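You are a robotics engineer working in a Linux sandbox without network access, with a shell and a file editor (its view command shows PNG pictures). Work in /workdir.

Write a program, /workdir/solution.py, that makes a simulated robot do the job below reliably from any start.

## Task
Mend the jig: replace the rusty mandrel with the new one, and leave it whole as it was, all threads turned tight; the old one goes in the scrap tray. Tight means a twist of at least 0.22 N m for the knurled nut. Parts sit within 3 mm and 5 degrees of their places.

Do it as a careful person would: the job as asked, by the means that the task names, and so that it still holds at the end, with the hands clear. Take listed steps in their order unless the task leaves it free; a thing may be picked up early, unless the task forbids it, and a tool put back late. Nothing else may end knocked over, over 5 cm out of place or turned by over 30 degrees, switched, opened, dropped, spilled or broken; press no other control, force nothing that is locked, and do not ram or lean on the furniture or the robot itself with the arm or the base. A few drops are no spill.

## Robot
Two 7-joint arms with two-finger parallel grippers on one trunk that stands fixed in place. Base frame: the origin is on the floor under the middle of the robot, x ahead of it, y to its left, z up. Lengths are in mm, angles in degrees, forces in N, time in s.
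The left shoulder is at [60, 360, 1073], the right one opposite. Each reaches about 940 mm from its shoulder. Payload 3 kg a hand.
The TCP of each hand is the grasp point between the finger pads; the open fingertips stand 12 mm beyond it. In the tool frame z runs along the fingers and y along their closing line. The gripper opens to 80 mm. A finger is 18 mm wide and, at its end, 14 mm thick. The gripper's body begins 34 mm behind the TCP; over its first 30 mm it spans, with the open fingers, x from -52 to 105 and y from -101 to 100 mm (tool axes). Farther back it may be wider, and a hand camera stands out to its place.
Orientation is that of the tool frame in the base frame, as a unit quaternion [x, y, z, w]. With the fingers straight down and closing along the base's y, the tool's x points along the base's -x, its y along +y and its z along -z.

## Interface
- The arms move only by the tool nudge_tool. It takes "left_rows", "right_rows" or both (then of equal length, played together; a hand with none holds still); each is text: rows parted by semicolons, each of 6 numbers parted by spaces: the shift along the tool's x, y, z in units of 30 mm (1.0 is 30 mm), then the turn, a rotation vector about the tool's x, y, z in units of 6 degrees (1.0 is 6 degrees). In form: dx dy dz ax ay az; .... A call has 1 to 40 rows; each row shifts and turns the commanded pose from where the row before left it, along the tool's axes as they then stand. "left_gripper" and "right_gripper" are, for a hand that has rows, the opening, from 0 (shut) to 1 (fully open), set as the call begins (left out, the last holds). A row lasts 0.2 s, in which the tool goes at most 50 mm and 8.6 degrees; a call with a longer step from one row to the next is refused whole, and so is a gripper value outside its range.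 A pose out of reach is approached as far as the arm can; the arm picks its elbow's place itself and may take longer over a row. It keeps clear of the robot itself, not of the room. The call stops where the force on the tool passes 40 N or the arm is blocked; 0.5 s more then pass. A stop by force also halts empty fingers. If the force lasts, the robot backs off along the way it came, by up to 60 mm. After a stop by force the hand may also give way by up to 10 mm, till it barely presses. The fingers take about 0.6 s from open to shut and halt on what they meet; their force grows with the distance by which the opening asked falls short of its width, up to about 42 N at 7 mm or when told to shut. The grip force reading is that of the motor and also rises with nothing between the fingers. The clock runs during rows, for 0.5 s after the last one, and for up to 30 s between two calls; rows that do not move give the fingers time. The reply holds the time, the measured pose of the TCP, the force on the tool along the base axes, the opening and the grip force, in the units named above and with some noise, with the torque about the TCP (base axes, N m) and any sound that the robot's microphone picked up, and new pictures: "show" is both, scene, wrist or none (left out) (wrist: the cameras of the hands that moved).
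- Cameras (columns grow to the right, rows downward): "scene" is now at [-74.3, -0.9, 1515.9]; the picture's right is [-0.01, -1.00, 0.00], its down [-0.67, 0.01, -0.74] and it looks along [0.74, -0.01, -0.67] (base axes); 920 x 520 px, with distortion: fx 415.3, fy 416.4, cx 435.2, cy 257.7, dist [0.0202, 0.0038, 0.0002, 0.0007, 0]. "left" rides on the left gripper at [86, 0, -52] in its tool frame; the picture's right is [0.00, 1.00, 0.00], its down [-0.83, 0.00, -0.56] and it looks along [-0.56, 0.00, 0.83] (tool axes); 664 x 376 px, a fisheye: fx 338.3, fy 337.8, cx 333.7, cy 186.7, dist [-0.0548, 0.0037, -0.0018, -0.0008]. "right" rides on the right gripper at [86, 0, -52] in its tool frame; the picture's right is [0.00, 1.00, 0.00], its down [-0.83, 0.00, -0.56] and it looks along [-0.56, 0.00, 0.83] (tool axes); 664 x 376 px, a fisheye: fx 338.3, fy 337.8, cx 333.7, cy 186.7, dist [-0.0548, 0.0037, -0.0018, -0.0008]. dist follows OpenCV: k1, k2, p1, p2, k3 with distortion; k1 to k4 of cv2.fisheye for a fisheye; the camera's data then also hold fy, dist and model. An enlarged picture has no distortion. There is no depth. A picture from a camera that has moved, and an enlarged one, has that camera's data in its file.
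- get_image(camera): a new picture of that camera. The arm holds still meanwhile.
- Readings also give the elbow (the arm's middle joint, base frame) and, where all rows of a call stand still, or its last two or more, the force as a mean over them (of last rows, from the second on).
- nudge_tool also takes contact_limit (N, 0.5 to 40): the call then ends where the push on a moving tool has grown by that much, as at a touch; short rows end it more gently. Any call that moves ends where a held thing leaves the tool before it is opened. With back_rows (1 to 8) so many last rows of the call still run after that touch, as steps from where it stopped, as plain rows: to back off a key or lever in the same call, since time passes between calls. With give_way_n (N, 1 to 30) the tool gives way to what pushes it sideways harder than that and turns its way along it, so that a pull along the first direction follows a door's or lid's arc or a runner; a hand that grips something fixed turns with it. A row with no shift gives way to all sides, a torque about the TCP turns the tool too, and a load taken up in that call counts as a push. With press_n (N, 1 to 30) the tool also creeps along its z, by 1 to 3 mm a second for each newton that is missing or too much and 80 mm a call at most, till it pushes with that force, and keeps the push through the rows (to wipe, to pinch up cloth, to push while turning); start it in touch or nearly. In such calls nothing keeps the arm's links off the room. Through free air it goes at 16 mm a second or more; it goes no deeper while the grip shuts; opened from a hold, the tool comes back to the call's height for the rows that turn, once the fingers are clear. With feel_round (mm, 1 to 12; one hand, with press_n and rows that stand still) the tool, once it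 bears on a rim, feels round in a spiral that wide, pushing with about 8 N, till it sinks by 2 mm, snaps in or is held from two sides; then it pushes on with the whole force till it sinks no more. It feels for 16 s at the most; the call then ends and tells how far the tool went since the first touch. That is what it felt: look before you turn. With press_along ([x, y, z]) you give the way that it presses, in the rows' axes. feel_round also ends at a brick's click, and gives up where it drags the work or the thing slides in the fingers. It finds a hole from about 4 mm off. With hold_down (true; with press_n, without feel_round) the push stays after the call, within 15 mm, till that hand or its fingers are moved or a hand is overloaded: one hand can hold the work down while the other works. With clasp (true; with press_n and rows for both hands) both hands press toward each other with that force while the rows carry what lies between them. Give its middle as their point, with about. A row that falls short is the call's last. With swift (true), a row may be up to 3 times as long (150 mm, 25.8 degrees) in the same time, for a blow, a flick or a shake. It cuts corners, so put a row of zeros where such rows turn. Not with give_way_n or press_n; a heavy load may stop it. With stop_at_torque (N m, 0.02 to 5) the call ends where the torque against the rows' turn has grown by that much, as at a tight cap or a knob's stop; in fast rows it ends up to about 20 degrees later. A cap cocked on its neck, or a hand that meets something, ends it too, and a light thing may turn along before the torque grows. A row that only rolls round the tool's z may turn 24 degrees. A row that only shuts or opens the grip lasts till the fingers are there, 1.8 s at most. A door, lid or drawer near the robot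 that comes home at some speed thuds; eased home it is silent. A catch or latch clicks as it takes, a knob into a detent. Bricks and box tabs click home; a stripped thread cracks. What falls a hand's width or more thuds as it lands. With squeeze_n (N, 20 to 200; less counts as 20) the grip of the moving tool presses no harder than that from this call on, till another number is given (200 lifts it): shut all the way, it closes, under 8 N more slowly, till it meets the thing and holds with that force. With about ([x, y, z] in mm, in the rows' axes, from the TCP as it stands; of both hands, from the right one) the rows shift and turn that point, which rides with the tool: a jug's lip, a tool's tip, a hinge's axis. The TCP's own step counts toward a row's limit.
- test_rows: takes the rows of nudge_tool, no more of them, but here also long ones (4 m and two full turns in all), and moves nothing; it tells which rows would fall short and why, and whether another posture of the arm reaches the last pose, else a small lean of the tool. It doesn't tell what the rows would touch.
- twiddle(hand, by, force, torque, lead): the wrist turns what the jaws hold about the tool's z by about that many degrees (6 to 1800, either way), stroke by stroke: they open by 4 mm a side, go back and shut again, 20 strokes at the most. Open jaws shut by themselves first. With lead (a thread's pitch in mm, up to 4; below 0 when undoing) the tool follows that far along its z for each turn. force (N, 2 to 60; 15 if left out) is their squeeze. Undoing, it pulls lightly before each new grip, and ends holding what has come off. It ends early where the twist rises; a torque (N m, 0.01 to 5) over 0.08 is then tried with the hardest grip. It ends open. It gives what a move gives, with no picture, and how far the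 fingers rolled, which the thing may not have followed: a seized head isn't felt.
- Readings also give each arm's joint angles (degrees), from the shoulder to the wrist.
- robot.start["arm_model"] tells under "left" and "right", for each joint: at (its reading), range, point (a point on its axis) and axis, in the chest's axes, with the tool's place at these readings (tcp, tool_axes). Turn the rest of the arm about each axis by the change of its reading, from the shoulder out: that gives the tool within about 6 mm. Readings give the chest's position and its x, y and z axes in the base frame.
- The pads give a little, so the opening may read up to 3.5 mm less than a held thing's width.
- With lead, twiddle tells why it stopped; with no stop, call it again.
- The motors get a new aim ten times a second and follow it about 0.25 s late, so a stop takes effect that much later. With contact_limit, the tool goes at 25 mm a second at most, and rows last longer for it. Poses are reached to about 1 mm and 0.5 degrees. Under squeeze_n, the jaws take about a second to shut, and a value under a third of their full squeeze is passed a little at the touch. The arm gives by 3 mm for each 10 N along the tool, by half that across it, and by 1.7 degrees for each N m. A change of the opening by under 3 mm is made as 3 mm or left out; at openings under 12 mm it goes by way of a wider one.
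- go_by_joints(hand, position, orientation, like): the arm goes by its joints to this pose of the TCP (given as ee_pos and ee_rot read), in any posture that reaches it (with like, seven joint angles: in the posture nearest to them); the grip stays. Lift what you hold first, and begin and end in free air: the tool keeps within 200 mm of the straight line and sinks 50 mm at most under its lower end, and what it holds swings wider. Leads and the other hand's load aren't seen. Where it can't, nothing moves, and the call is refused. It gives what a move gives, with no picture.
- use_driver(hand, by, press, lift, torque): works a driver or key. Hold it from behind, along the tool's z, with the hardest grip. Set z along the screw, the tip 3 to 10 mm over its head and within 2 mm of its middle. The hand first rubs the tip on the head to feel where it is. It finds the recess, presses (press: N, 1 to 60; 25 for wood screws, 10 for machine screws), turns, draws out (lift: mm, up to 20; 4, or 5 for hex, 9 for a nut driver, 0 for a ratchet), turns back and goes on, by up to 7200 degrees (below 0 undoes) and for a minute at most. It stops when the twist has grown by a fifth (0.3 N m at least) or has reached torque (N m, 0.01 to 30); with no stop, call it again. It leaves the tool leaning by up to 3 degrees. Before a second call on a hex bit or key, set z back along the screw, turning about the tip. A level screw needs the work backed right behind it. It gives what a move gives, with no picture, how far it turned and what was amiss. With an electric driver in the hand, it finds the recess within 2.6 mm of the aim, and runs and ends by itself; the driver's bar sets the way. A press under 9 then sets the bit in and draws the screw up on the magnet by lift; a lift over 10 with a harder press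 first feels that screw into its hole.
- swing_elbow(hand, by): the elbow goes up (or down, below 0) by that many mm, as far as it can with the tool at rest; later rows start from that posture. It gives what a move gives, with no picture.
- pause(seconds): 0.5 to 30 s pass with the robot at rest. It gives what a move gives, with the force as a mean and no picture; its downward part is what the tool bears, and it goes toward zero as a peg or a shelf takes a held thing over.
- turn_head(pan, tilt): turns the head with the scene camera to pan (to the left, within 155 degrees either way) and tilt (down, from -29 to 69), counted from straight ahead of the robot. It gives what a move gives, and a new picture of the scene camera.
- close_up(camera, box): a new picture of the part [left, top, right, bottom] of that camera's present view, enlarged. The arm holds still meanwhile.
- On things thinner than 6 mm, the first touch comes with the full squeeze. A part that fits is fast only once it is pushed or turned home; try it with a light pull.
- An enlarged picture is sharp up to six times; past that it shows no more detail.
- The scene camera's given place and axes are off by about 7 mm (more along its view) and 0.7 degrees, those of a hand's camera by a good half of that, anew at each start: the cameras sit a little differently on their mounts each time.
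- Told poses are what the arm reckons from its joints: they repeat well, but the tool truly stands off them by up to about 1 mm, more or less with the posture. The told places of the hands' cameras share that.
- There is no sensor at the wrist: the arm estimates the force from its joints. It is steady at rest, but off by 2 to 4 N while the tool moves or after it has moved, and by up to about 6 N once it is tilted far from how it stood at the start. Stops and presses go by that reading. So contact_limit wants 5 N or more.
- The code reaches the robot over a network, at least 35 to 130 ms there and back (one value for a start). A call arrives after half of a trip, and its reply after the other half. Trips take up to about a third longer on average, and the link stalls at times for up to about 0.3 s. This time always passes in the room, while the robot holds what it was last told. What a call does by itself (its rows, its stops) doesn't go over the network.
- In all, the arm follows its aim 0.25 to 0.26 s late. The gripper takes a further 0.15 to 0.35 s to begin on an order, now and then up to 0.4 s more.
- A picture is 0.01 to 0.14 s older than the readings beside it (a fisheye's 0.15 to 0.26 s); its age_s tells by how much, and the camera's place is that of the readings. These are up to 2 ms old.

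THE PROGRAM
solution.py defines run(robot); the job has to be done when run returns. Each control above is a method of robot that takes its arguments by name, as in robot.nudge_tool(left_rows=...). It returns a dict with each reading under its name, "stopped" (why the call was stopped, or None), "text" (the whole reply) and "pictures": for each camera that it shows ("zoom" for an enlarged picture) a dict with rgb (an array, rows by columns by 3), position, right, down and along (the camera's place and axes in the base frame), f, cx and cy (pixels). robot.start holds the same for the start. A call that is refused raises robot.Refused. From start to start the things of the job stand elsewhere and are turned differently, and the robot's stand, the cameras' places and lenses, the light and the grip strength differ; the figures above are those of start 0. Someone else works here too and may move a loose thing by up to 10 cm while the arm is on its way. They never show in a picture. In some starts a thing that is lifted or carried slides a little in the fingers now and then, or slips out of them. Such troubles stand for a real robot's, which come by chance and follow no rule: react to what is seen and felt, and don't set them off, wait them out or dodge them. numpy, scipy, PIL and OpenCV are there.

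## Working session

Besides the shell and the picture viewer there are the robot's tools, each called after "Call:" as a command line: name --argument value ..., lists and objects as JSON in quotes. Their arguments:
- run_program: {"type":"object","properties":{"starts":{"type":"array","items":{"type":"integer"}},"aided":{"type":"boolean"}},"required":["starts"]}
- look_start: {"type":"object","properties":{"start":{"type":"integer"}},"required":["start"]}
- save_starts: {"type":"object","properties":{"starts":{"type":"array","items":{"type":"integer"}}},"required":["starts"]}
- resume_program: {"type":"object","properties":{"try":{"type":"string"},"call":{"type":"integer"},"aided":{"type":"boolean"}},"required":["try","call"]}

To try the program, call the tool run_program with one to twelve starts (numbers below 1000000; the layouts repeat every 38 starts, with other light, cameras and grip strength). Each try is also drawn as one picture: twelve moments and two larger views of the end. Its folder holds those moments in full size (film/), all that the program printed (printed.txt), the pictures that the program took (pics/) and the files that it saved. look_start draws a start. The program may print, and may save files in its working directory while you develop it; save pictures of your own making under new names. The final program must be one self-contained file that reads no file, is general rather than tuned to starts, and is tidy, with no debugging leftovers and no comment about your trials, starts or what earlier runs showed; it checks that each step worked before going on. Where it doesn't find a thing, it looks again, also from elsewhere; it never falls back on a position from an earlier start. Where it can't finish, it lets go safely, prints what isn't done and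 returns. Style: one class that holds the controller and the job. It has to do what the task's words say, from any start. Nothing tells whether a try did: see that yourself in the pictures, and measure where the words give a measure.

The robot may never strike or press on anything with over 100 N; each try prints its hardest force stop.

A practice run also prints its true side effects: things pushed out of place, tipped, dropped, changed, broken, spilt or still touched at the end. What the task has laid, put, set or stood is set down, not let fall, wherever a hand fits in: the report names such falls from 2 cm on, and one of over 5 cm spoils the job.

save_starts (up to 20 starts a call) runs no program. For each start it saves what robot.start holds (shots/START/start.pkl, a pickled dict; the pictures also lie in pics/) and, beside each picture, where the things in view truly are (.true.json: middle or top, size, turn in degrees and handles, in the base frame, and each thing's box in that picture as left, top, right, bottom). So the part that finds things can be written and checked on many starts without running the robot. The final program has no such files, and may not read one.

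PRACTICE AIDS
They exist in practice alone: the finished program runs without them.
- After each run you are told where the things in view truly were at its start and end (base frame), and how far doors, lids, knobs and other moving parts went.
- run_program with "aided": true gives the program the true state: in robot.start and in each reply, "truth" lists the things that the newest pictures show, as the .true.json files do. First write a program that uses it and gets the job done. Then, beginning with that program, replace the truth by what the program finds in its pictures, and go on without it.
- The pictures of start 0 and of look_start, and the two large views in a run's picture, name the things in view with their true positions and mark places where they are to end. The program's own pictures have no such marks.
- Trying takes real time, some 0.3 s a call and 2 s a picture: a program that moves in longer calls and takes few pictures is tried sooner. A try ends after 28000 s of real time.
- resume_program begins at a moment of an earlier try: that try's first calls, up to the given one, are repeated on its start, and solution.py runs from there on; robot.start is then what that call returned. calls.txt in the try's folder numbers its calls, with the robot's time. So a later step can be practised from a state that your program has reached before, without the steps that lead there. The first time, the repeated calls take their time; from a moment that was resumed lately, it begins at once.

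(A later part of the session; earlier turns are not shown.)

```bash
cd /workdir; for d in runs/01[3-9]* runs/02*; do echo $d; cut -c1-170 $d/printed.txt | grep -v '^back'; done
```

```text
runs/013_start1
{'mandrel holder': [686.0, -232.0, 735.0], 'scrap tray': [748.0, 158.0, 735.0]}
   >> None taken
   >> None taken
moved [0. 0. 0.]
   >> None taken
moved [0. 0. 0.]
grip 10.2 paper rest [-23.67  -0.28  29.26] -90.0 0 z 782.0 w 39.4 
grip 10.2 new mandrel [33.52 -0.02 35.62] -112.0 0 z 798.0 w 5.2 
lift 12.7 paper rest [-23.9   -0.65  29.84] -91.0 0 z 893.0 w 39.4 
lift 12.7 new mandrel [33.7  -0.32 35.03] -112.0 0 z 841.0 w 5.2 
   >> None taken
carry 14.8 paper rest [-24.71  -0.28  29.69] -90.0 1 z 893.0 w 39.4 
carry 14.8 new mandrel [33.83  0.46 35.33] -112.0 1 z 881.0 w 5.2 
carry 18.3 paper rest [-24.29  -0.35  29.5 ] -90.0 0 z 893.0 w 39.4 
carry 18.3 new mandrel [34.11  0.08 35.18] -112.0 0 z 881.0 w 5.2 
   >> None taken
end 20.1 paper rest [-24.32  -0.28  29.95] -90.0 0 z 794.0 w 39.4 
end 20.1 new mandrel [33.3  -0.21 35.86] -112.0 0 z 842.0 w 5.2 
{'mandrel holder': [686.0, -232.0, 735.0], 'scrap tray': [748.0, 158.0, 735.0]} real 106.44819974899292
runs/013_start16
{'scrap tray': [658.0, -165.0, 735.0]}
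   >> None taken
   >> None taken
moved [0. 0. 0.]
   >> None taken
moved [0. 0. 0.]
grip 13.1 paper rest [-28.16  -0.37  21.84] -90.0 0 z 782.0 w 39.6 
grip 13.1 new mandrel [20.8   1.21 23.89] -73.0 1 z 798.0 w 6.8 
lift 15.7 paper rest [-28.17   0.2   21.66] -90.0 1 z 902.0 w 39.6 
lift 15.7 new mandrel [20.   1.4 24. ] -73.0 0 z 859.0 w 6.8 
   >> None taken
carry 17.8 paper rest [-28.69  -0.55  21.97] -90.0 1 z 902.0 w 39.6 
carry 17.8 new mandrel [20.62  0.58 23.8 ] -73.0 1 z 899.0 w 6.8 
carry 21.4 paper rest [-28.52  -0.39  22.04] -90.0 0 z 901.0 w 39.6 
carry 21.4 new mandrel [20.15  0.82 24.11] -73.0 0 z 899.0 w 6.8 
   >> None taken
end 23.1 paper rest [-27.92  -0.46  21.85] -90.0 0 z 803.0 w 39.6 
end 23.1 new mandrel [20.65  1.6  23.74] -73.0 0 z 859.0 w 6.8 
{'scrap tray': [658.0, -165.0, 735.0], 'mandrel holder': [837.0, -264.0, 735.0]} real 121.2103316783905
runs/013_start17
{'scrap tray': [738.0, 261.0, 735.0], 'mandrel holder': [839.0, -290.0, 735.0]}
   >> None taken
   >> None taken
moved [0. 0. 0.]
   >> None taken
moved [0. 0. 0.]
grip 12.2 paper rest [-29.48   0.04  21.72] -90.0 0 z 783.0 w 39.6 
grip 12.2 new mandrel [20.76 -0.04 24.78] -98.0 0 z 798.0 w 6.4 
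lift 14.9 paper rest [-29.25  -0.04  21.68] -91.0 0 z 904.0 w 39.6 
lift 14.9 new mandrel [20.99 -0.23 24.97] -98.0 0 z 858.0 w 6.4 
   >> None taken
carry 17.3 paper rest [-28.93  -0.44  21.46] -91.0 0 z 902.0 w 39.6 
carry 17.3 new mandrel [21.13  0.41 24.41] -98.0 0 z 898.0 w 6.4 
carry 21.0 paper rest [-29.49   0.17  21.  ] -90.0 0 z 903.0 w 39.6 
carry 21.0 new mandrel [21.13  0.13 24.82] -98.0 0 z 898.0 w 6.4 
   >> None taken
end 22.8 paper rest [-28.48   0.18  21.57] -90.0 1 z 803.0 w 39.6 
end 22.8 new mandrel [20.74  1.33 25.08] -98.0 0 z 858.0 w 6.4 
{'scrap tray': [738.0, 261.0, 735.0], 'mandrel holder': [839.0, -291.0, 735.0]} real 120.05070400238037
runs/013_start2
{'mandrel holder': [685.0, -165.0, 735.0], 'scrap tray': [767.0, 250.0, 735.0]}
   >> None taken
   >> None taken
moved [0. 0. 0.]
   >> None taken
moved [0. 0. 0.]
grip 11.8 paper rest [-27.8    0.1   21.84] -90.0 0 z 782.0 w 39.9 
grip 11.8 new mandrel [23.33  0.32 25.45] -95.0 0 z 798.0 w 6.1 
lift 14.4 paper rest [-28.39  -0.23  21.69] -90.0 0 z 903.0 w 39.9 
lift 14.4 new mandrel [22.83 -0.15 25.11] -94.0 0 z 856.0 w 6.1 
   >> None taken
carry 16.7 paper rest [-28.37  -0.23  21.55] -90.0 0 z 902.0 w 39.9 
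carry 16.7 new mandrel [23.54 -0.14 25.68] -94.0 0 z 895.0 w 6.1 
carry 20.3 paper rest [-27.77  -0.53  22.23] -90.0 0 z 901.0 w 39.9 
carry 20.3 new mandrel [23.33 -0.44 25.47] -94.0 0 z 895.0 w 6.1 
   >> None taken
end 22.3 paper rest [-28.07  -0.9   21.63] -90.0 0 z 802.0 w 39.9 
end 22.3 new mandrel [23.14  0.47 25.22] -95.0 0 z 856.0 w 6.1 
{'mandrel holder': [685.0, -165.0, 735.0], 'scrap tray': [767.0, 250.0, 735.0]} real 114.16031837463379
runs/013_start22
{'scrap tray': [758.0, 209.0, 735.0], 'mandrel holder': [687.0, -208.0, 735.0]}
   >> None taken
   >> None taken
moved [0. 0. 0.]
   >> None taken
moved [0. 0. 0.]
grip 12.9 paper rest [-28.14   0.16  22.06] -90.0 0 z 782.0 w 39.5 
grip 12.9 new mandrel [25.98 -0.2  30.15] -122.0 0 z 798.0 w 6.0 
lift 15.7 paper rest [-28.92   0.61  22.33] -90.0 0 z 903.0 w 39.5 
lift 15.7 new mandrel [25.87 -0.17 29.57] -122.0 1 z 851.0 w 6.0 
   >> None taken
carry 17.9 paper rest [-28.43   0.18  21.98] -90.0 0 z 902.0 w 39.5 
carry 17.9 new mandrel [26.38  0.46 29.47] -122.0 0 z 891.0 w 6.0 
carry 21.6 paper rest [-29.07  -0.01  22.47] -90.0 1 z 901.0 w 39.5 
carry 21.6 new mandrel [26.09 -0.16 30.07] -122.0 1 z 890.0 w 6.0 
   >> None taken
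end 23.4 paper rest [-27.8    0.75  22.69] -90.0 0 z 802.0 w 39.5 
end 23.4 new mandrel [26.03 -0.29 30.27] -122.0 1 z 850.0 w 6.0 
{'scrap tray': [758.0, 209.0, 735.0], 'mandrel holder': [687.0, -208.0, 735.0]} real 106.6369354724884
runs/013_start3
{'mandrel holder': [723.0, -210.0, 735.0], 'scrap tray': [723.0, 214.0, 735.0]}
   >> None taken
   >> None taken
moved [0. 0. 0.]
   >> None taken
moved [0. 0. 0.]
grip 11.6 paper rest [-28.08  -0.27  22.64] -90.0 0 z 782.0 w 39.7 
grip 11.6 new mandrel [20.71  1.41 24.12] -100.0 1 z 798.0 w 6.7 
lift 14.3 paper rest [-28.4   -0.34  22.55] -91.0 0 z 902.0 w 39.7 
lift 14.3 new mandrel [33.26  1.22 36.33] -108.0 0 z 842.0 w 5.2 
   >> None taken
carry 16.6 paper rest [-28.64  -0.08  22.22] -90.0 0 z 902.0 w 39.7 
carry 16.6 new mandrel [33.05  0.78 36.26] -108.0 0 z 881.0 w 5.2 
   >> 20.3 heard: thud
carry 20.3 paper rest [-28.4   -0.23  22.55] -90.0 0 z 901.0 w 39.7 
carry 20.3 new mandrel [96.43  0.64 97.75] -111.0 1 z 793.0 w 5.1 
   >> 20.9 stopped in row 1 (right hand): the held thing left the tool; the commanded pose is now the measured one
   >> None taken
end 20.9 paper rest [-28.44  -0.23  21.97] -90.0 0 z 897.0 w 39.7 
end 20.9 new mandrel [101.51  -2.06  98.59] -111.0 0 z 786.0 w 0.0 
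{'mandrel holder': [723.0, -209.0, 735.0], 'scrap tray': [723.0, 214.0, 735.0]} real 111.75755095481873
runs/013_start4
{'scrap tray': [823.0, 93.0, 735.0]}
   >> None taken
   >> None taken
moved [0. 0. 0.]
   >> None taken
moved [0. 0. 0.]
grip 11.9 paper rest [-28.64   0.19  22.55] -90.0 0 z 782.0 w 39.6 
grip 11.9 new mandrel [21.08  0.23 24.75] -53.0 1 z 798.0 w 6.7 
lift 14.5 paper rest [-28.9    0.54  22.9 ] -90.0 0 z 902.0 w 39.6 
lift 14.5 new mandrel [33.54 -0.26 37.45] -53.0 0 z 840.0 w 5.3 
   >> None taken
   >> 17.1 heard: thud
   >> 17.1 stopped in row 7 (right hand): the held thing left the tool; the commanded pose is now the measured one
carry 17.1 paper rest [-29.15  -0.16  23.24] -90.0 1 z 902.0 w 39.6 stopped in row 7 (right hand): the held thing left the tool; the commanded pose is now the measured on
carry 17.1 new mandrel [100.27  -0.33 104.23] -54.0 1 z 786.0 w 0.0 stopped in row 7 (right hand): the held thing left the tool; the commanded pose is now the measured on
carry 20.8 paper rest [-28.79   0.04  23.39] -90.0 0 z 901.0 w 39.6 
carry 20.8 new mandrel [ 98.83   0.44 103.41] -54.0 0 z 786.0 w 0.0 
   >> None taken
end 22.6 paper rest [-28.68   0.1   23.01] -90.0 1 z 802.0 w 39.6 
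end 22.6 new mandrel [129.63 -56.96  18.61] -54.0 0 z 786.0 w 0.0 
{'scrap tray': [823.0, 93.0, 735.0], 'mandrel holder': [844.0, -320.0, 735.0]} real 114.44440650939941
runs/013_start5
{'scrap tray': [749.0, 205.0, 735.0]}
   >> None taken
   >> None taken
moved [0. 0. 0.]
   >> None taken
moved [0. 0. 0.]
grip 11.0 paper rest [-28.25   0.45  22.59] -90.0 0 z 782.0 w 39.7 
grip 11.0 new mandrel [20.61  0.83 23.82] -114.0 0 z 798.0 w 6.7 
lift 13.8 paper rest [-28.95   0.12  22.47] -89.0 0 z 902.0 w 39.7 
lift 13.8 new mandrel [20.89  0.23 24.09] -114.0 0 z 859.0 w 6.8 
   >> None taken
carry 15.9 paper rest [-28.19   0.07  23.01] -90.0 0 z 901.0 w 39.7 
carry 15.9 new mandrel [21.18  0.6  23.65] -114.0 1 z 898.0 w 6.8 
carry 19.7 paper rest [-28.32   0.12  23.  ] -90.0 0 z 900.0 w 39.7 
carry 19.7 new mandrel [20.23 -0.25 23.59] -114.0 1 z 899.0 w 6.8 
   >> None taken
end 21.4 paper rest [-28.4    0.89  22.55] -90.0 0 z 802.0 w 39.7 
end 21.4 new mandrel [20.78  0.75 24.07] -114.0 0 z 859.0 w 6.8 
{'scrap tray': [749.0, 205.0, 735.0], 'mandrel holder': [814.0, -215.0, 735.0]} real 110.09288287162781
runs/013_start6
{'mandrel holder': [754.0, -278.0, 735.0]}
   >> None taken
   >> None taken
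moved [0. 0. 0.]
   >> None taken
moved [0. 0. 0.]
grip 11.3 paper rest [-28.35   0.23  22.27] -90.0 0 z 782.0 w 39.8 
grip 11.3 new mandrel [21.29 -0.37 24.25] -57.0 1 z 798.0 w 6.6 
lift 13.9 paper rest [-28.44   0.03  21.97] -90.0 0 z 902.0 w 39.8 
lift 13.9 new mandrel [21.12  0.01 23.57] -57.0 1 z 858.0 w 6.6 
   >> None taken
carry 16.0 paper rest [-28.55  -0.78  22.88] -90.0 0 z 901.0 w 39.8 
carry 16.0 new mandrel [21.02 -0.08 23.82] -57.0 1 z 898.0 w 6.6 
carry 19.5 paper rest [-28.16  -0.53  22.38] -90.0 0 z 901.0 w 39.8 
carry 19.5 new mandrel [22.4  -0.14 25.54] -54.0 0 z 896.0 w 6.6 
   >> None taken
end 21.3 paper rest [-27.95   0.17  22.32] -90.0 0 z 802.0 w 39.8 
end 21.3 new mandrel [22.45  0.26 25.35] -54.0 0 z 856.0 w 6.6 
{'mandrel holder': [754.0, -278.0, 735.0], 'scrap tray': [832.0, 122.0, 735.0]} real 105.47798037528992
runs/013_start7
{'mandrel holder': [696.0, -252.0, 735.0], 'scrap tray': [691.0, 231.0, 735.0]}
   >> None taken
   >> None taken
moved [0. 0. 0.]
   >> None taken
moved [0. 0. 0.]
grip 11.9 paper rest [-28.91  -0.46  22.18] -90.0 0 z 782.0 w 39.9 
grip 11.9 new mandrel [27.32 -0.1  30.49] -51.0 0 z 798.0 w 6.1 
lift 14.6 paper rest [-29.03   0.38  22.36] -90.0 1 z 901.0 w 39.5 
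lift 14.6 new mandrel [27.39 -0.28 29.88] -51.0 0 z 849.0 w 6.1 
   >> None taken
carry 16.9 paper rest [-29.7    0.13  22.61] -90.0 0 z 902.0 w 39.5 
carry 16.9 new mandrel [27.92 -0.65 31.06] -51.0 0 z 889.0 w 6.1 
carry 21.1 paper rest [-28.64  -0.68  22.38] -90.0 0 z 901.0 w 39.5 
carry 21.1 new mandrel [27.61 -0.49 30.94] -51.0 1 z 889.0 w 6.1 
   >> None taken
end 23.0 paper rest [-28.76   0.15  22.74] -90.0 0 z 803.0 w 39.5 
end 23.0 new mandrel [27.46 -0.14 30.52] -51.0 0 z 849.0 w 6.1 
{'mandrel holder': [696.0, -252.0, 735.0], 'scrap tray': [691.0, 231.0, 735.0]} real 123.13850808143616
runs/013_start8
{'mandrel holder': [710.0, -201.0, 735.0], 'scrap tray': [789.0, 259.0, 735.0]}
   >> None taken
   >> None taken
moved [0. 0. 0.]
   >> None taken
moved [0. 0. 0.]
grip 13.4 paper rest [-28.97  -0.64  20.87] -90.0 0 z 782.0 w 39.6 
grip 13.4 new mandrel [21.24  0.38 24.15] -114.0 0 z 798.0 w 6.6 
lift 16.1 paper rest [-29.22  -0.32  20.87] -90.0 0 z 903.0 w 39.6 
lift 16.1 new mandrel [21.01  0.5  23.82] -114.0 0 z 859.0 w 6.6 
   >> None taken
carry 18.4 paper rest [-28.39  -0.68  21.35] -90.0 0 z 903.0 w 39.6 
carry 18.4 new mandrel [21.16  0.32 24.52] -114.0 0 z 897.0 w 6.6 
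carry 22.0 paper rest [-28.83  -0.32  20.72] -90.0 0 z 903.0 w 39.6 
carry 22.0 new mandrel [21.13  0.6  24.96] -114.0 0 z 897.0 w 6.6 
   >> None taken
end 23.8 paper rest [-28.34  -0.15  20.37] -90.0 0 z 805.0 w 39.6 
end 23.8 new mandrel [20.84  1.29 24.41] -114.0 0 z 859.0 w 6.6 
{'mandrel holder': [709.0, -201.0, 735.0], 'scrap tray': [789.0, 259.0, 735.0]} real 106.20003151893616
runs/013_start9
{'mandrel holder': [824.0, -218.0, 735.0], 'scrap tray': [816.0, 199.0, 735.0]}
   >> None taken
   >> None taken
moved [0. 0. 0.]
   >> None taken
moved [0. 0. 0.]
grip 11.7 paper rest [-27.39   0.46  22.4 ] -90.0 0 z 782.0 w 39.7 
grip 11.7 new mandrel [21.85  0.1  24.97] -85.0 0 z 798.0 w 6.4 
lift 14.3 paper rest [-27.61   0.11  22.81] -89.0 0 z 901.0 w 39.7 
lift 14.3 new mandrel [21.12  0.27 25.29] -85.0 0 z 857.0 w 6.4 
   >> None taken
carry 16.4 paper rest [-27.89   0.81  23.12] -90.0 1 z 901.0 w 39.7 
carry 16.4 new mandrel [21.72  0.35 25.51] -85.0 0 z 896.0 w 6.4 
carry 20.0 paper rest [-28.08  -0.04  23.68] -90.0 0 z 900.0 w 39.7 
carry 20.0 new mandrel [21.64  0.15 24.73] -85.0 1 z 897.0 w 6.4 
   >> None taken
end 22.0 paper rest [-27.6    0.59  23.02] -90.0 1 z 801.0 w 39.7 
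end 22.0 new mandrel [21.96  0.27 25.15] -85.0 0 z 857.0 w 6.4 
{'mandrel holder': [824.0, -218.0, 735.0], 'scrap tray': [816.0, 199.0, 735.0]} real 104.92850852012634
runs/02*cut: 'runs/02*/printed.txt': No such file or directory
```

```bash
cd /workdir; ls; ls dev; ls runs; cat dev/lib.py
```

```text
dev
pics
runs
shots
solution.py
start0
e1.py
e10.py
e2.py
e3.py
e4.py
e5.py
e6.py
e7.py
e8.py
e9.py
k1.py
k2.py
lib.py
m.png
m1.png
m2.png
mk.sh
montage.py
003_start0
004_start0
005_start0
006_start0
007_start0
008_start0
009_start0
010_start0
011_start0
012_start0
013_start1
013_start16
013_start17
013_start2
013_start22
013_start3
013_start4
013_start5
013_start6
013_start7
013_start8
013_start9
import numpy as np, cv2, pickle, json
from scipy.spatial.transform import Rotation as Rot
np.set_printoptions(precision=2,suppress=True,linewidth=160)
def unit(v):
    v=np.asarray(v,float);return v/np.linalg.norm(v)
def rot(axis,deg): return Rot.from_rotvec(unit(axis)*np.radians(deg)).as_matrix()
def frame(z,x):
    z=unit(z);x=np.asarray(x,float);x=unit(x-z*(x@z));return np.column_stack([x,np.cross(z,x),z])
def side(az,dip,cam_up=True):
    a,d=np.radians([az,dip])
    z=np.array([np.cos(a)*np.cos(d),np.sin(a)*np.cos(d),-np.sin(d)])
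    x=np.array([np.cos(a)*np.sin(d),np.sin(a)*np.sin(d),np.cos(d)])
    return frame(z,x if cam_up else -x)
class Kin:
    def __init__(s,start,hand):
        m=start['arm_model'][hand]
        s.at=np.array(m['at']);s.rng=np.array(m['range']);C=np.array(start['chest axes']).T;c=np.array(start['chest position'])
        s.pt=np.array(m['point'])@C.T+c;s.ax=np.array(m['axis'])@C.T;s.ax/=np.linalg.norm(s.ax,axis=1)[:,None]
        s.tcp=C@np.array(m['tcp'])+c;s.R0=Rot.from_matrix(C@np.array(m['tool_axes']).T).as_matrix()
    def fk(s,q):
        R=np.eye(3);t=np.zeros(3);P=[];A=[]
        for i in range(7):
            P.append(R@s.pt[i]+t);A.append(R@s.ax[i])
            r=cv2.Rodrigues(s.ax[i]*np.radians(q[i]-s.at[i]))[0]
            t=t+R@(s.pt[i]-r@s.pt[i]);R=R@r
        return R@s.tcp+t,R@s.R0,np.array(P),np.array(A)
    def ik(s,p,R,q0,it=80,margin=3):
        q=np.array(q0,float)
        for k in range(it):
            p1,R1,P,A=s.fk(q)
            e=np.r_[(p-p1)/300,cv2.Rodrigues(R@R1.T)[0].ravel()]
            if np.linalg.norm(e)<1e-3: return q,True
            J=np.vstack([np.cross(A,p1-P).T/300,A.T])
            dq=J.T@np.linalg.solve(J@J.T+1e-3*np.eye(6),e)
            dq*=min(1,0.3/np.abs(dq).max())
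            q=np.clip(q+np.degrees(dq),s.rng[:,0]+margin,s.rng[:,1]-margin)
        return q,False
class Dev:
    def __init__(s,robot):
        s.r=robot;s.T=truth(robot.start);s.last=dict(robot.start);s.cmd={h:s.meas(h) for h in ('left','right')}
    def upd(s,r,show=True):
        s.last.update({k:v for k,v in r.items() if k!='pictures'})
        for l in r['text'].split(chr(10)):
            if not l.startswith(('left','right','time_s','chest','head')) and 'times;' not in l: print('   >>',r.get('time_s'),l[:200])
        if 'truth' in r: s.T.update(truth(r))
        return r
    def pose(s,h): return s.cmd[h]
    def meas(s,h):
        return np.array(s.last[h+'_ee_pos'],float),Rot.from_quat(s.last[h+'_ee_rot']).as_matrix()
    def rows(s,h,path):
        p,R=s.pose(h);out=[]
        for p1,R1 in path:
            out.append(' '.join('%.5f'%v for v in np.r_[R.T@(p1-p)/30,Rot.from_matrix(R.T@R1).as_rotvec(degrees=True)/6]));p,R=p1,R1
        return ';'.join(out)
    def line(s,h,p1,R1=None,mm=30,deg=7):
        p,R=s.pose(h);p1=np.array(p1,float);R1=R if R1 is None else R1
        w=Rot.from_matrix(R1@R.T).as_rotvec()
        n=int(max(1,np.ceil(np.linalg.norm(p1-p)/mm),np.ceil(np.degrees(np.linalg.norm(w))/deg)))
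        return [(p+(p1-p)*k/n,Rot.from_rotvec(w*k/n).as_matrix()@R) for k in range(1,n+1)]
    def play(s,h,path,grip=None,**kw):
        for i in range(0,len(path),40):
            a={h+'_rows':s.rows(h,path[i:i+40])}
            if grip is not None:a[h+'_gripper']=min(1,grip/80)
            r=s.upd(s.r.nudge_tool(**a,**kw))
            s.cmd[h]=s.meas(h) if r['stopped'] else path[i:i+40][-1]
            if r['stopped']:break
        return r
    def move(s,h,p,R=None,mm=30,deg=7,grip=None,**kw):
        return s.play(h,s.line(h,p,R,mm,deg),grip,**kw)
    def both(s,tl,tr,mm=45,deg=8,**kw):
        n=max(len(s.line('left',*tl,mm,deg)),len(s.line('right',*tr,mm,deg)));a={}
        for h,(p1,R1) in (('left',tl),('right',tr)):
            p,R=s.cmd[h]=s.meas(h);p1=np.array(p1,float);w=Rot.from_matrix(R1@R.T).as_rotvec()
            a[h+'_rows']=s.rows(h,[(p+(p1-p)*k/n,Rot.from_rotvec(w*k/n).as_matrix()@R) for k in range(1,n+1)]);s.cmd[h]=(p1,R1)
        return s.upd(s.r.nudge_tool(**a,**kw))
    def grip(s,h,w,n=4,**kw):
        return s.upd(s.r.nudge_tool(**{h+'_rows':';'.join(['0 0 0 0 0 0']*n),h+'_gripper':w/80},**kw))
    def joints(s,h,p,R,like=None):
        kw={} if like is None else dict(like=[float(v) for v in like])
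        r=s.upd(s.r.go_by_joints(hand=h,position=[float(v) for v in p],orientation=[float(v) for v in Rot.from_matrix(R).as_quat()],**kw))
        s.cmd[h]=(np.array(p,float),R);return r
    def say(s,h,tag='',r=None):
        L=s.last;p,R=s.meas(h);c,C=s.cmd[h]
        print(tag,'t',L['time_s'],p,'err',p-c,Rot.from_matrix(R@C.T).as_rotvec(degrees=True),'F',L[h+'_contact_force'],'T',L[h+'_ft_torque'],'w',L[h+'_grip_width'],L[h+'_finger_force'],'q',np.round(L[h+'_joint angles']).astype(int),(L.get('stopped') or '')[:90],*[l for l in L['text'].split(chr(10)) if 'sound' in l or 'hear' in l])
    def cam(s,c):
        r=s.upd(s.r.get_image(camera=c));return r['pictures'][c]
    def zoom(s,c,P,rad,pic=None):
        pic=pic or s.cam(c)
        u=project(pic,P);d=np.linalg.norm(np.array(P)-pic['position']);h=rad*pic['f']/d
        H,W=pic['rgb'].shape[:2]
        b=[max(0,u[0]-h),max(0,u[1]-h),min(W,u[0]+h),min(H,u[1]+h)]
        return s.r.close_up(camera=c,box=[int(round(v)) for v in b])['pictures']['zoom']
def project(pic,P):
    P=np.asarray(P,float);M=np.array([pic['right'],pic['down'],pic['along']]);q=(P.reshape(-1,3)-pic['position'])@M.T
    x=q[:,:2]/q[:,2:];r2=(x**2).sum(1,keepdims=True);m=pic.get('model')
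    if m=='fisheye':
        r=np.hypot(q[:,0],q[:,1])[:,None]+1e-9;t=np.arctan2(r,q[:,2:]);k=pic['dist']
        x=q[:,:2]/r*t*(1+k[0]*t**2+k[1]*t**4+k[2]*t**6+k[3]*t**8)
    elif m=='radial':
        k=pic['dist'];x=x*(1+k[0]*r2+k[1]*r2**2)
    u=x*[pic['f'],pic.get('fy',pic['f'])]+[pic['cx'],pic['cy']]
    return u.reshape(P.shape[:-1]+(2,))
def load(f):
    p=json.load(open(f[:-4]+'.json'));p={k:(np.array(v) if isinstance(v,list) else v) for k,v in p.items()};p['rgb']=cv2.imread(f)[:,:,::-1].copy();return p
def truth(r):
    return {t['name']:t for t in r['truth'] if 'centre' in t}
```

```bash
cd /workdir; cat dev/e10.py; ls runs/013_start0 runs/013_start0/pics; cat shots/0/pics/000_scene.true.json | head -150
```

```text
import time
def run(robot):
    d=Dev(robot);t0=time.time();D=side(0,90,False)
    d.both(([450,380,1020],D),([450,-380,1020],D))
    sc=d.upd(robot.turn_head(pan=0,tilt=42))['pictures']['scene']
    d.zoom('scene',[760,-30,740],270,sc)
    T=d.T;J=np.array(T['knurled nut']['centre']);M=np.array(T['new mandrel']['centre'])
    def show(tag):
        for h,n in (('left','paper rest'),('right','new mandrel')):
            p,R=d.meas(h);t=d.T[n]
            print(tag,d.last['time_s'],n,R.T@(t['centre']-p),t['yaw'],t['tilt'],'z',t['centre'][2],'w',d.last[h+'_grip_width'],d.last['stopped'] or '')
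    print({n:t['centre'] for n,t in d.T.items() if n in('mandrel holder','scrap tray')})
    th=np.radians(35);R=frame([0,-np.sin(th),-np.cos(th)],[0,1,0]);G=J+[0,36,20]
    az=np.degrees(np.arctan2(M[1]+360,M[0]-60));Q=side(az,45,False);H=M+[0,0,30]-Q[:,2]*3
    d.both((G+[0,30,140],R),(H+[-30,0,110],side(az,70,False)),left_gripper=.75,right_gripper=.5)
    d.upd(robot.get_image(camera='left'));d.zoom('right',M,90)
    M2=np.array(d.T['new mandrel']['centre']);print('moved',M2-M);H=H+M2-M
    d.both((G+[0,0,40],R),(H+[0,0,50],Q));d.zoom('right',M2,70)
    M=np.array(d.T['new mandrel']['centre']);print('moved',M-M2);H=H+M-M2
    d.both((G,R),(H,Q),mm=12)
    Z='0 0 0 0 0 0'
    d.upd(robot.nudge_tool(left_rows=Z,right_rows=Z,left_gripper=0,right_gripper=0,show='wrist'));show('grip')
    d.both((G+[0,0,120],R),(H+[0,0,60],Q),mm=12,show='both');show('lift')
    d.zoom('right',M+[0,0,20],50)
    for k in range(2):
        d.both((G+[-110,80,120],R),(H+[-80,-60,100],Q),mm=20,show='wrist');show('carry')
        d.both((G+[-110,80,20],R),(H+[0,0,60],Q),mm=20,show='wrist');show('back')
    d.cam('scene');show('end');print({n:t['centre'] for n,t in d.T.items() if n in('mandrel holder','scrap tray')},'real',time.time()-t0)
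{"time_s": 0.0, "things": [{"name": "new mandrel", "centre": [802.0, -197.0, 798.0], "size": [18.0, 18.0, 132.0], "yaw": -68.0, "tilt": 0, "foot_top_z": [732.0, 864.0], "box": [495, 215, 503, 250]}, {"name": "paper rest", "centre": [785.0, -30.0, 782.0], "size": [128.0, 40.0, 12.0], "yaw": -90.0, "tilt": 0, "foot_top_z": [776.0, 788.0], "box": [416, 237, 463, 250]}, {"name": "knurled nut", "centre": [785.0, -30.0, 764.0], "size": [35.0, 35.0, 16.0], "yaw": -90.0, "tilt": 0, "foot_top_z": [756.0, 772.0], "box": [433, 250, 446, 254]}, {"name": "rusty mandrel", "centre": [785.0, -30.0, 810.0], "size": [18.0, 18.0, 132.0], "yaw": -90.0, "tilt": 0, "foot_top_z": [744.0, 876.0], "box": [437, 215, 442, 244]}, {"name": "scrap tray", "top": [795.0, 173.0, 724.0], "size": [94.0, 184.0], "yaw": -55.0}, {"name": "scrap tray", "centre": [795.0, 173.0, 735.0], "size": [100.0, 190.0, 30.0], "yaw": -55.0, "tilt": 0, "foot_top_z": [720.0, 750.0], "box": [336, 227, 399, 283]}, {"name": "mandrel holder", "centre": [830.0, -185.0, 735.0], "size": [70.0, 120.0, 30.0], "yaw": -68.0, "tilt": 0, "foot_top_z": [720.0, 750.0], "box": [472, 227, 514, 266]}]}ls: cannot access 'runs/013_start0': No such file or directory
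ls: cannot access 'runs/013_start0/pics': No such file or directory
```

```bash
cd /workdir; ls runs/013_start3 runs/013_start3/pics; cat runs/013_start3/calls.txt | cut -c1-200; cat dev/montage.py; ls runs/005_start0/pics runs/006_start0/pics runs/012_start0/pics
```

```text
runs/013_start3:
calls.txt
film
film.png
pics
printed.txt
solution.py

runs/013_start3/pics:
000_left.json
000_left.png
000_right.json
000_right.png
000_scene.json
000_scene.png
002_scene.json
002_scene.png
003_zoom.json
003_zoom.png
005_left.json
005_left.png
006_right.json
006_right.png
007_zoom.json
007_zoom.png
010_right.json
010_right.png
011_zoom.json
011_zoom.png
013_left.json
013_left.png
013_right.json
013_right.png
014_left.json
014_left.png
014_right.json
014_right.png
014_scene.json
014_scene.png
015_right.json
015_right.png
016_zoom.json
016_zoom.png
017_left.json
017_left.png
017_right.json
017_right.png
018_left.json
018_left.png
018_right.json
018_right.png
019_left.json
019_left.png
019_right.json
019_right.png
021_left.json
021_left.png
021_right.json
021_right.png
022_scene.json
022_scene.png
1 1.8 s nudge_tool
2 3.0 s turn_head
3 3.1 s close_up
4 6.3 s nudge_tool
5 6.5 s get_image
6 6.6 s get_image
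7 6.7 s close_up
8 8.3 s nudge_tool
9 8.4 s get_image
10 8.6 s close_up
11 10.2 s nudge_tool
12 11.6 s nudge_tool
13 14.3 s nudge_tool
14 14.4 s get_image
15 14.6 s close_up
16 16.6 s nudge_tool
17 18.5 s nudge_tool
18 20.3 s nudge_tool
19 20.9 s nudge_tool
20 21.1 s get_image
import sys,cv2,numpy as np
def montage(ims,cols,out):
    h=max(i.shape[0] for i in ims);w=max(i.shape[1] for i in ims)
    rows=(len(ims)+cols-1)//cols
    M=np.zeros((rows*h,cols*w,3),np.uint8)
    for k,i in enumerate(ims):
        M[k//cols*h:k//cols*h+i.shape[0],k%cols*w:k%cols*w+i.shape[1]]=i
    cv2.imwrite(out,M)
if __name__=='__main__':
    out=sys.argv[1];cols=int(sys.argv[2]);sc=float(sys.argv[3])
    ims=[]
    for f in sys.argv[4:]:
        i=cv2.resize(cv2.imread(f),None,fx=sc,fy=sc,interpolation=cv2.INTER_AREA if sc<1 else cv2.INTER_CUBIC)
        cv2.putText(i,f[-28:],(3,12),0,0.4,(0,255,255),1)
        ims.append(i)
    montage(ims,cols,out)
runs/005_start0/pics:
000_left.json
000_left.png
000_right.json
000_right.png
000_scene.json
000_scene.png
002_left.json
002_left.png
003_zoom.json
003_zoom.png
007_scene.json
007_scene.png
008_zoom.json
008_zoom.png
009_left.json
009_left.png
014_left.json
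014_left.png
015_scene.json
015_scene.png
016_zoom.json
016_zoom.png
018_scene.json
018_scene.png
019_zoom.json
019_zoom.png
021_right.json
021_right.png
022_zoom.json
022_zoom.png
023_right.json
023_right.png
024_zoom.json
024_zoom.png

runs/006_start0/pics:
026_zoom.json
026_zoom.png
032_right.json
032_right.png
033_zoom.json
033_zoom.png
037_right.json
037_right.png
038_right.json
038_right.png
039_zoom.json
039_zoom.png
040_scene.json
040_scene.png
041_zoom.json
041_zoom.png
043_left.json
043_left.png
044_zoom.json
044_zoom.png
050_right.json
050_right.png
051_zoom.json
051_zoom.png

runs/012_start0/pics:
168_right.json
168_right.png
179_right.json
179_right.png
190_right.json
190_right.png
198_right.json
198_right.png
204_right.json
204_right.png
210_right.json
210_right.png
227_right.json
227_right.png
```

View /workdir/start0/pics/000_scene.png

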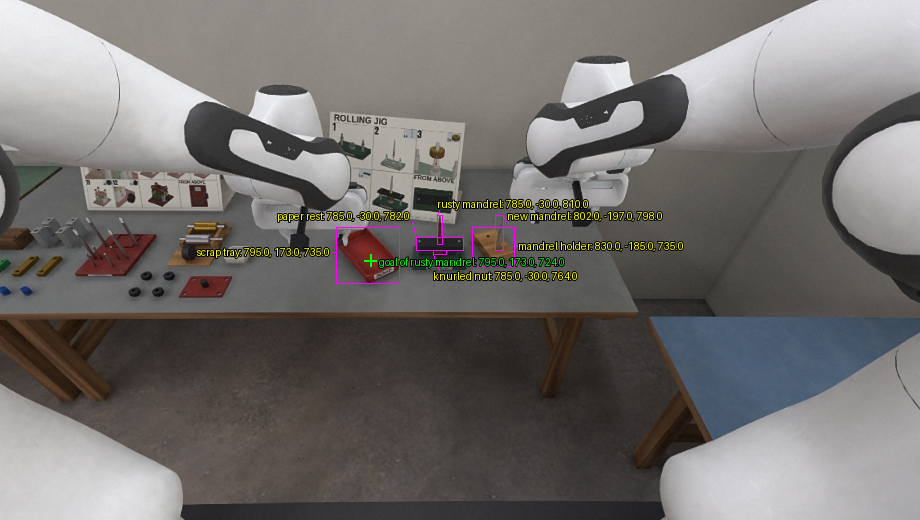

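```bash
cd /workdir; python dev/montage.py dev/m.png 2 0.9 runs/013_start{1,3,4,16,17,22}/pics/003_zoom.png; python dev/montage.py dev/m1.png 3 0.8 runs/013_start3/pics/{005_left,006_right,013_left,013_right,014_right,017_right}.png  runs/013_start3/pics/{007_zoom,011_zoom,016_zoom}.png
```

```text
(no output)
```

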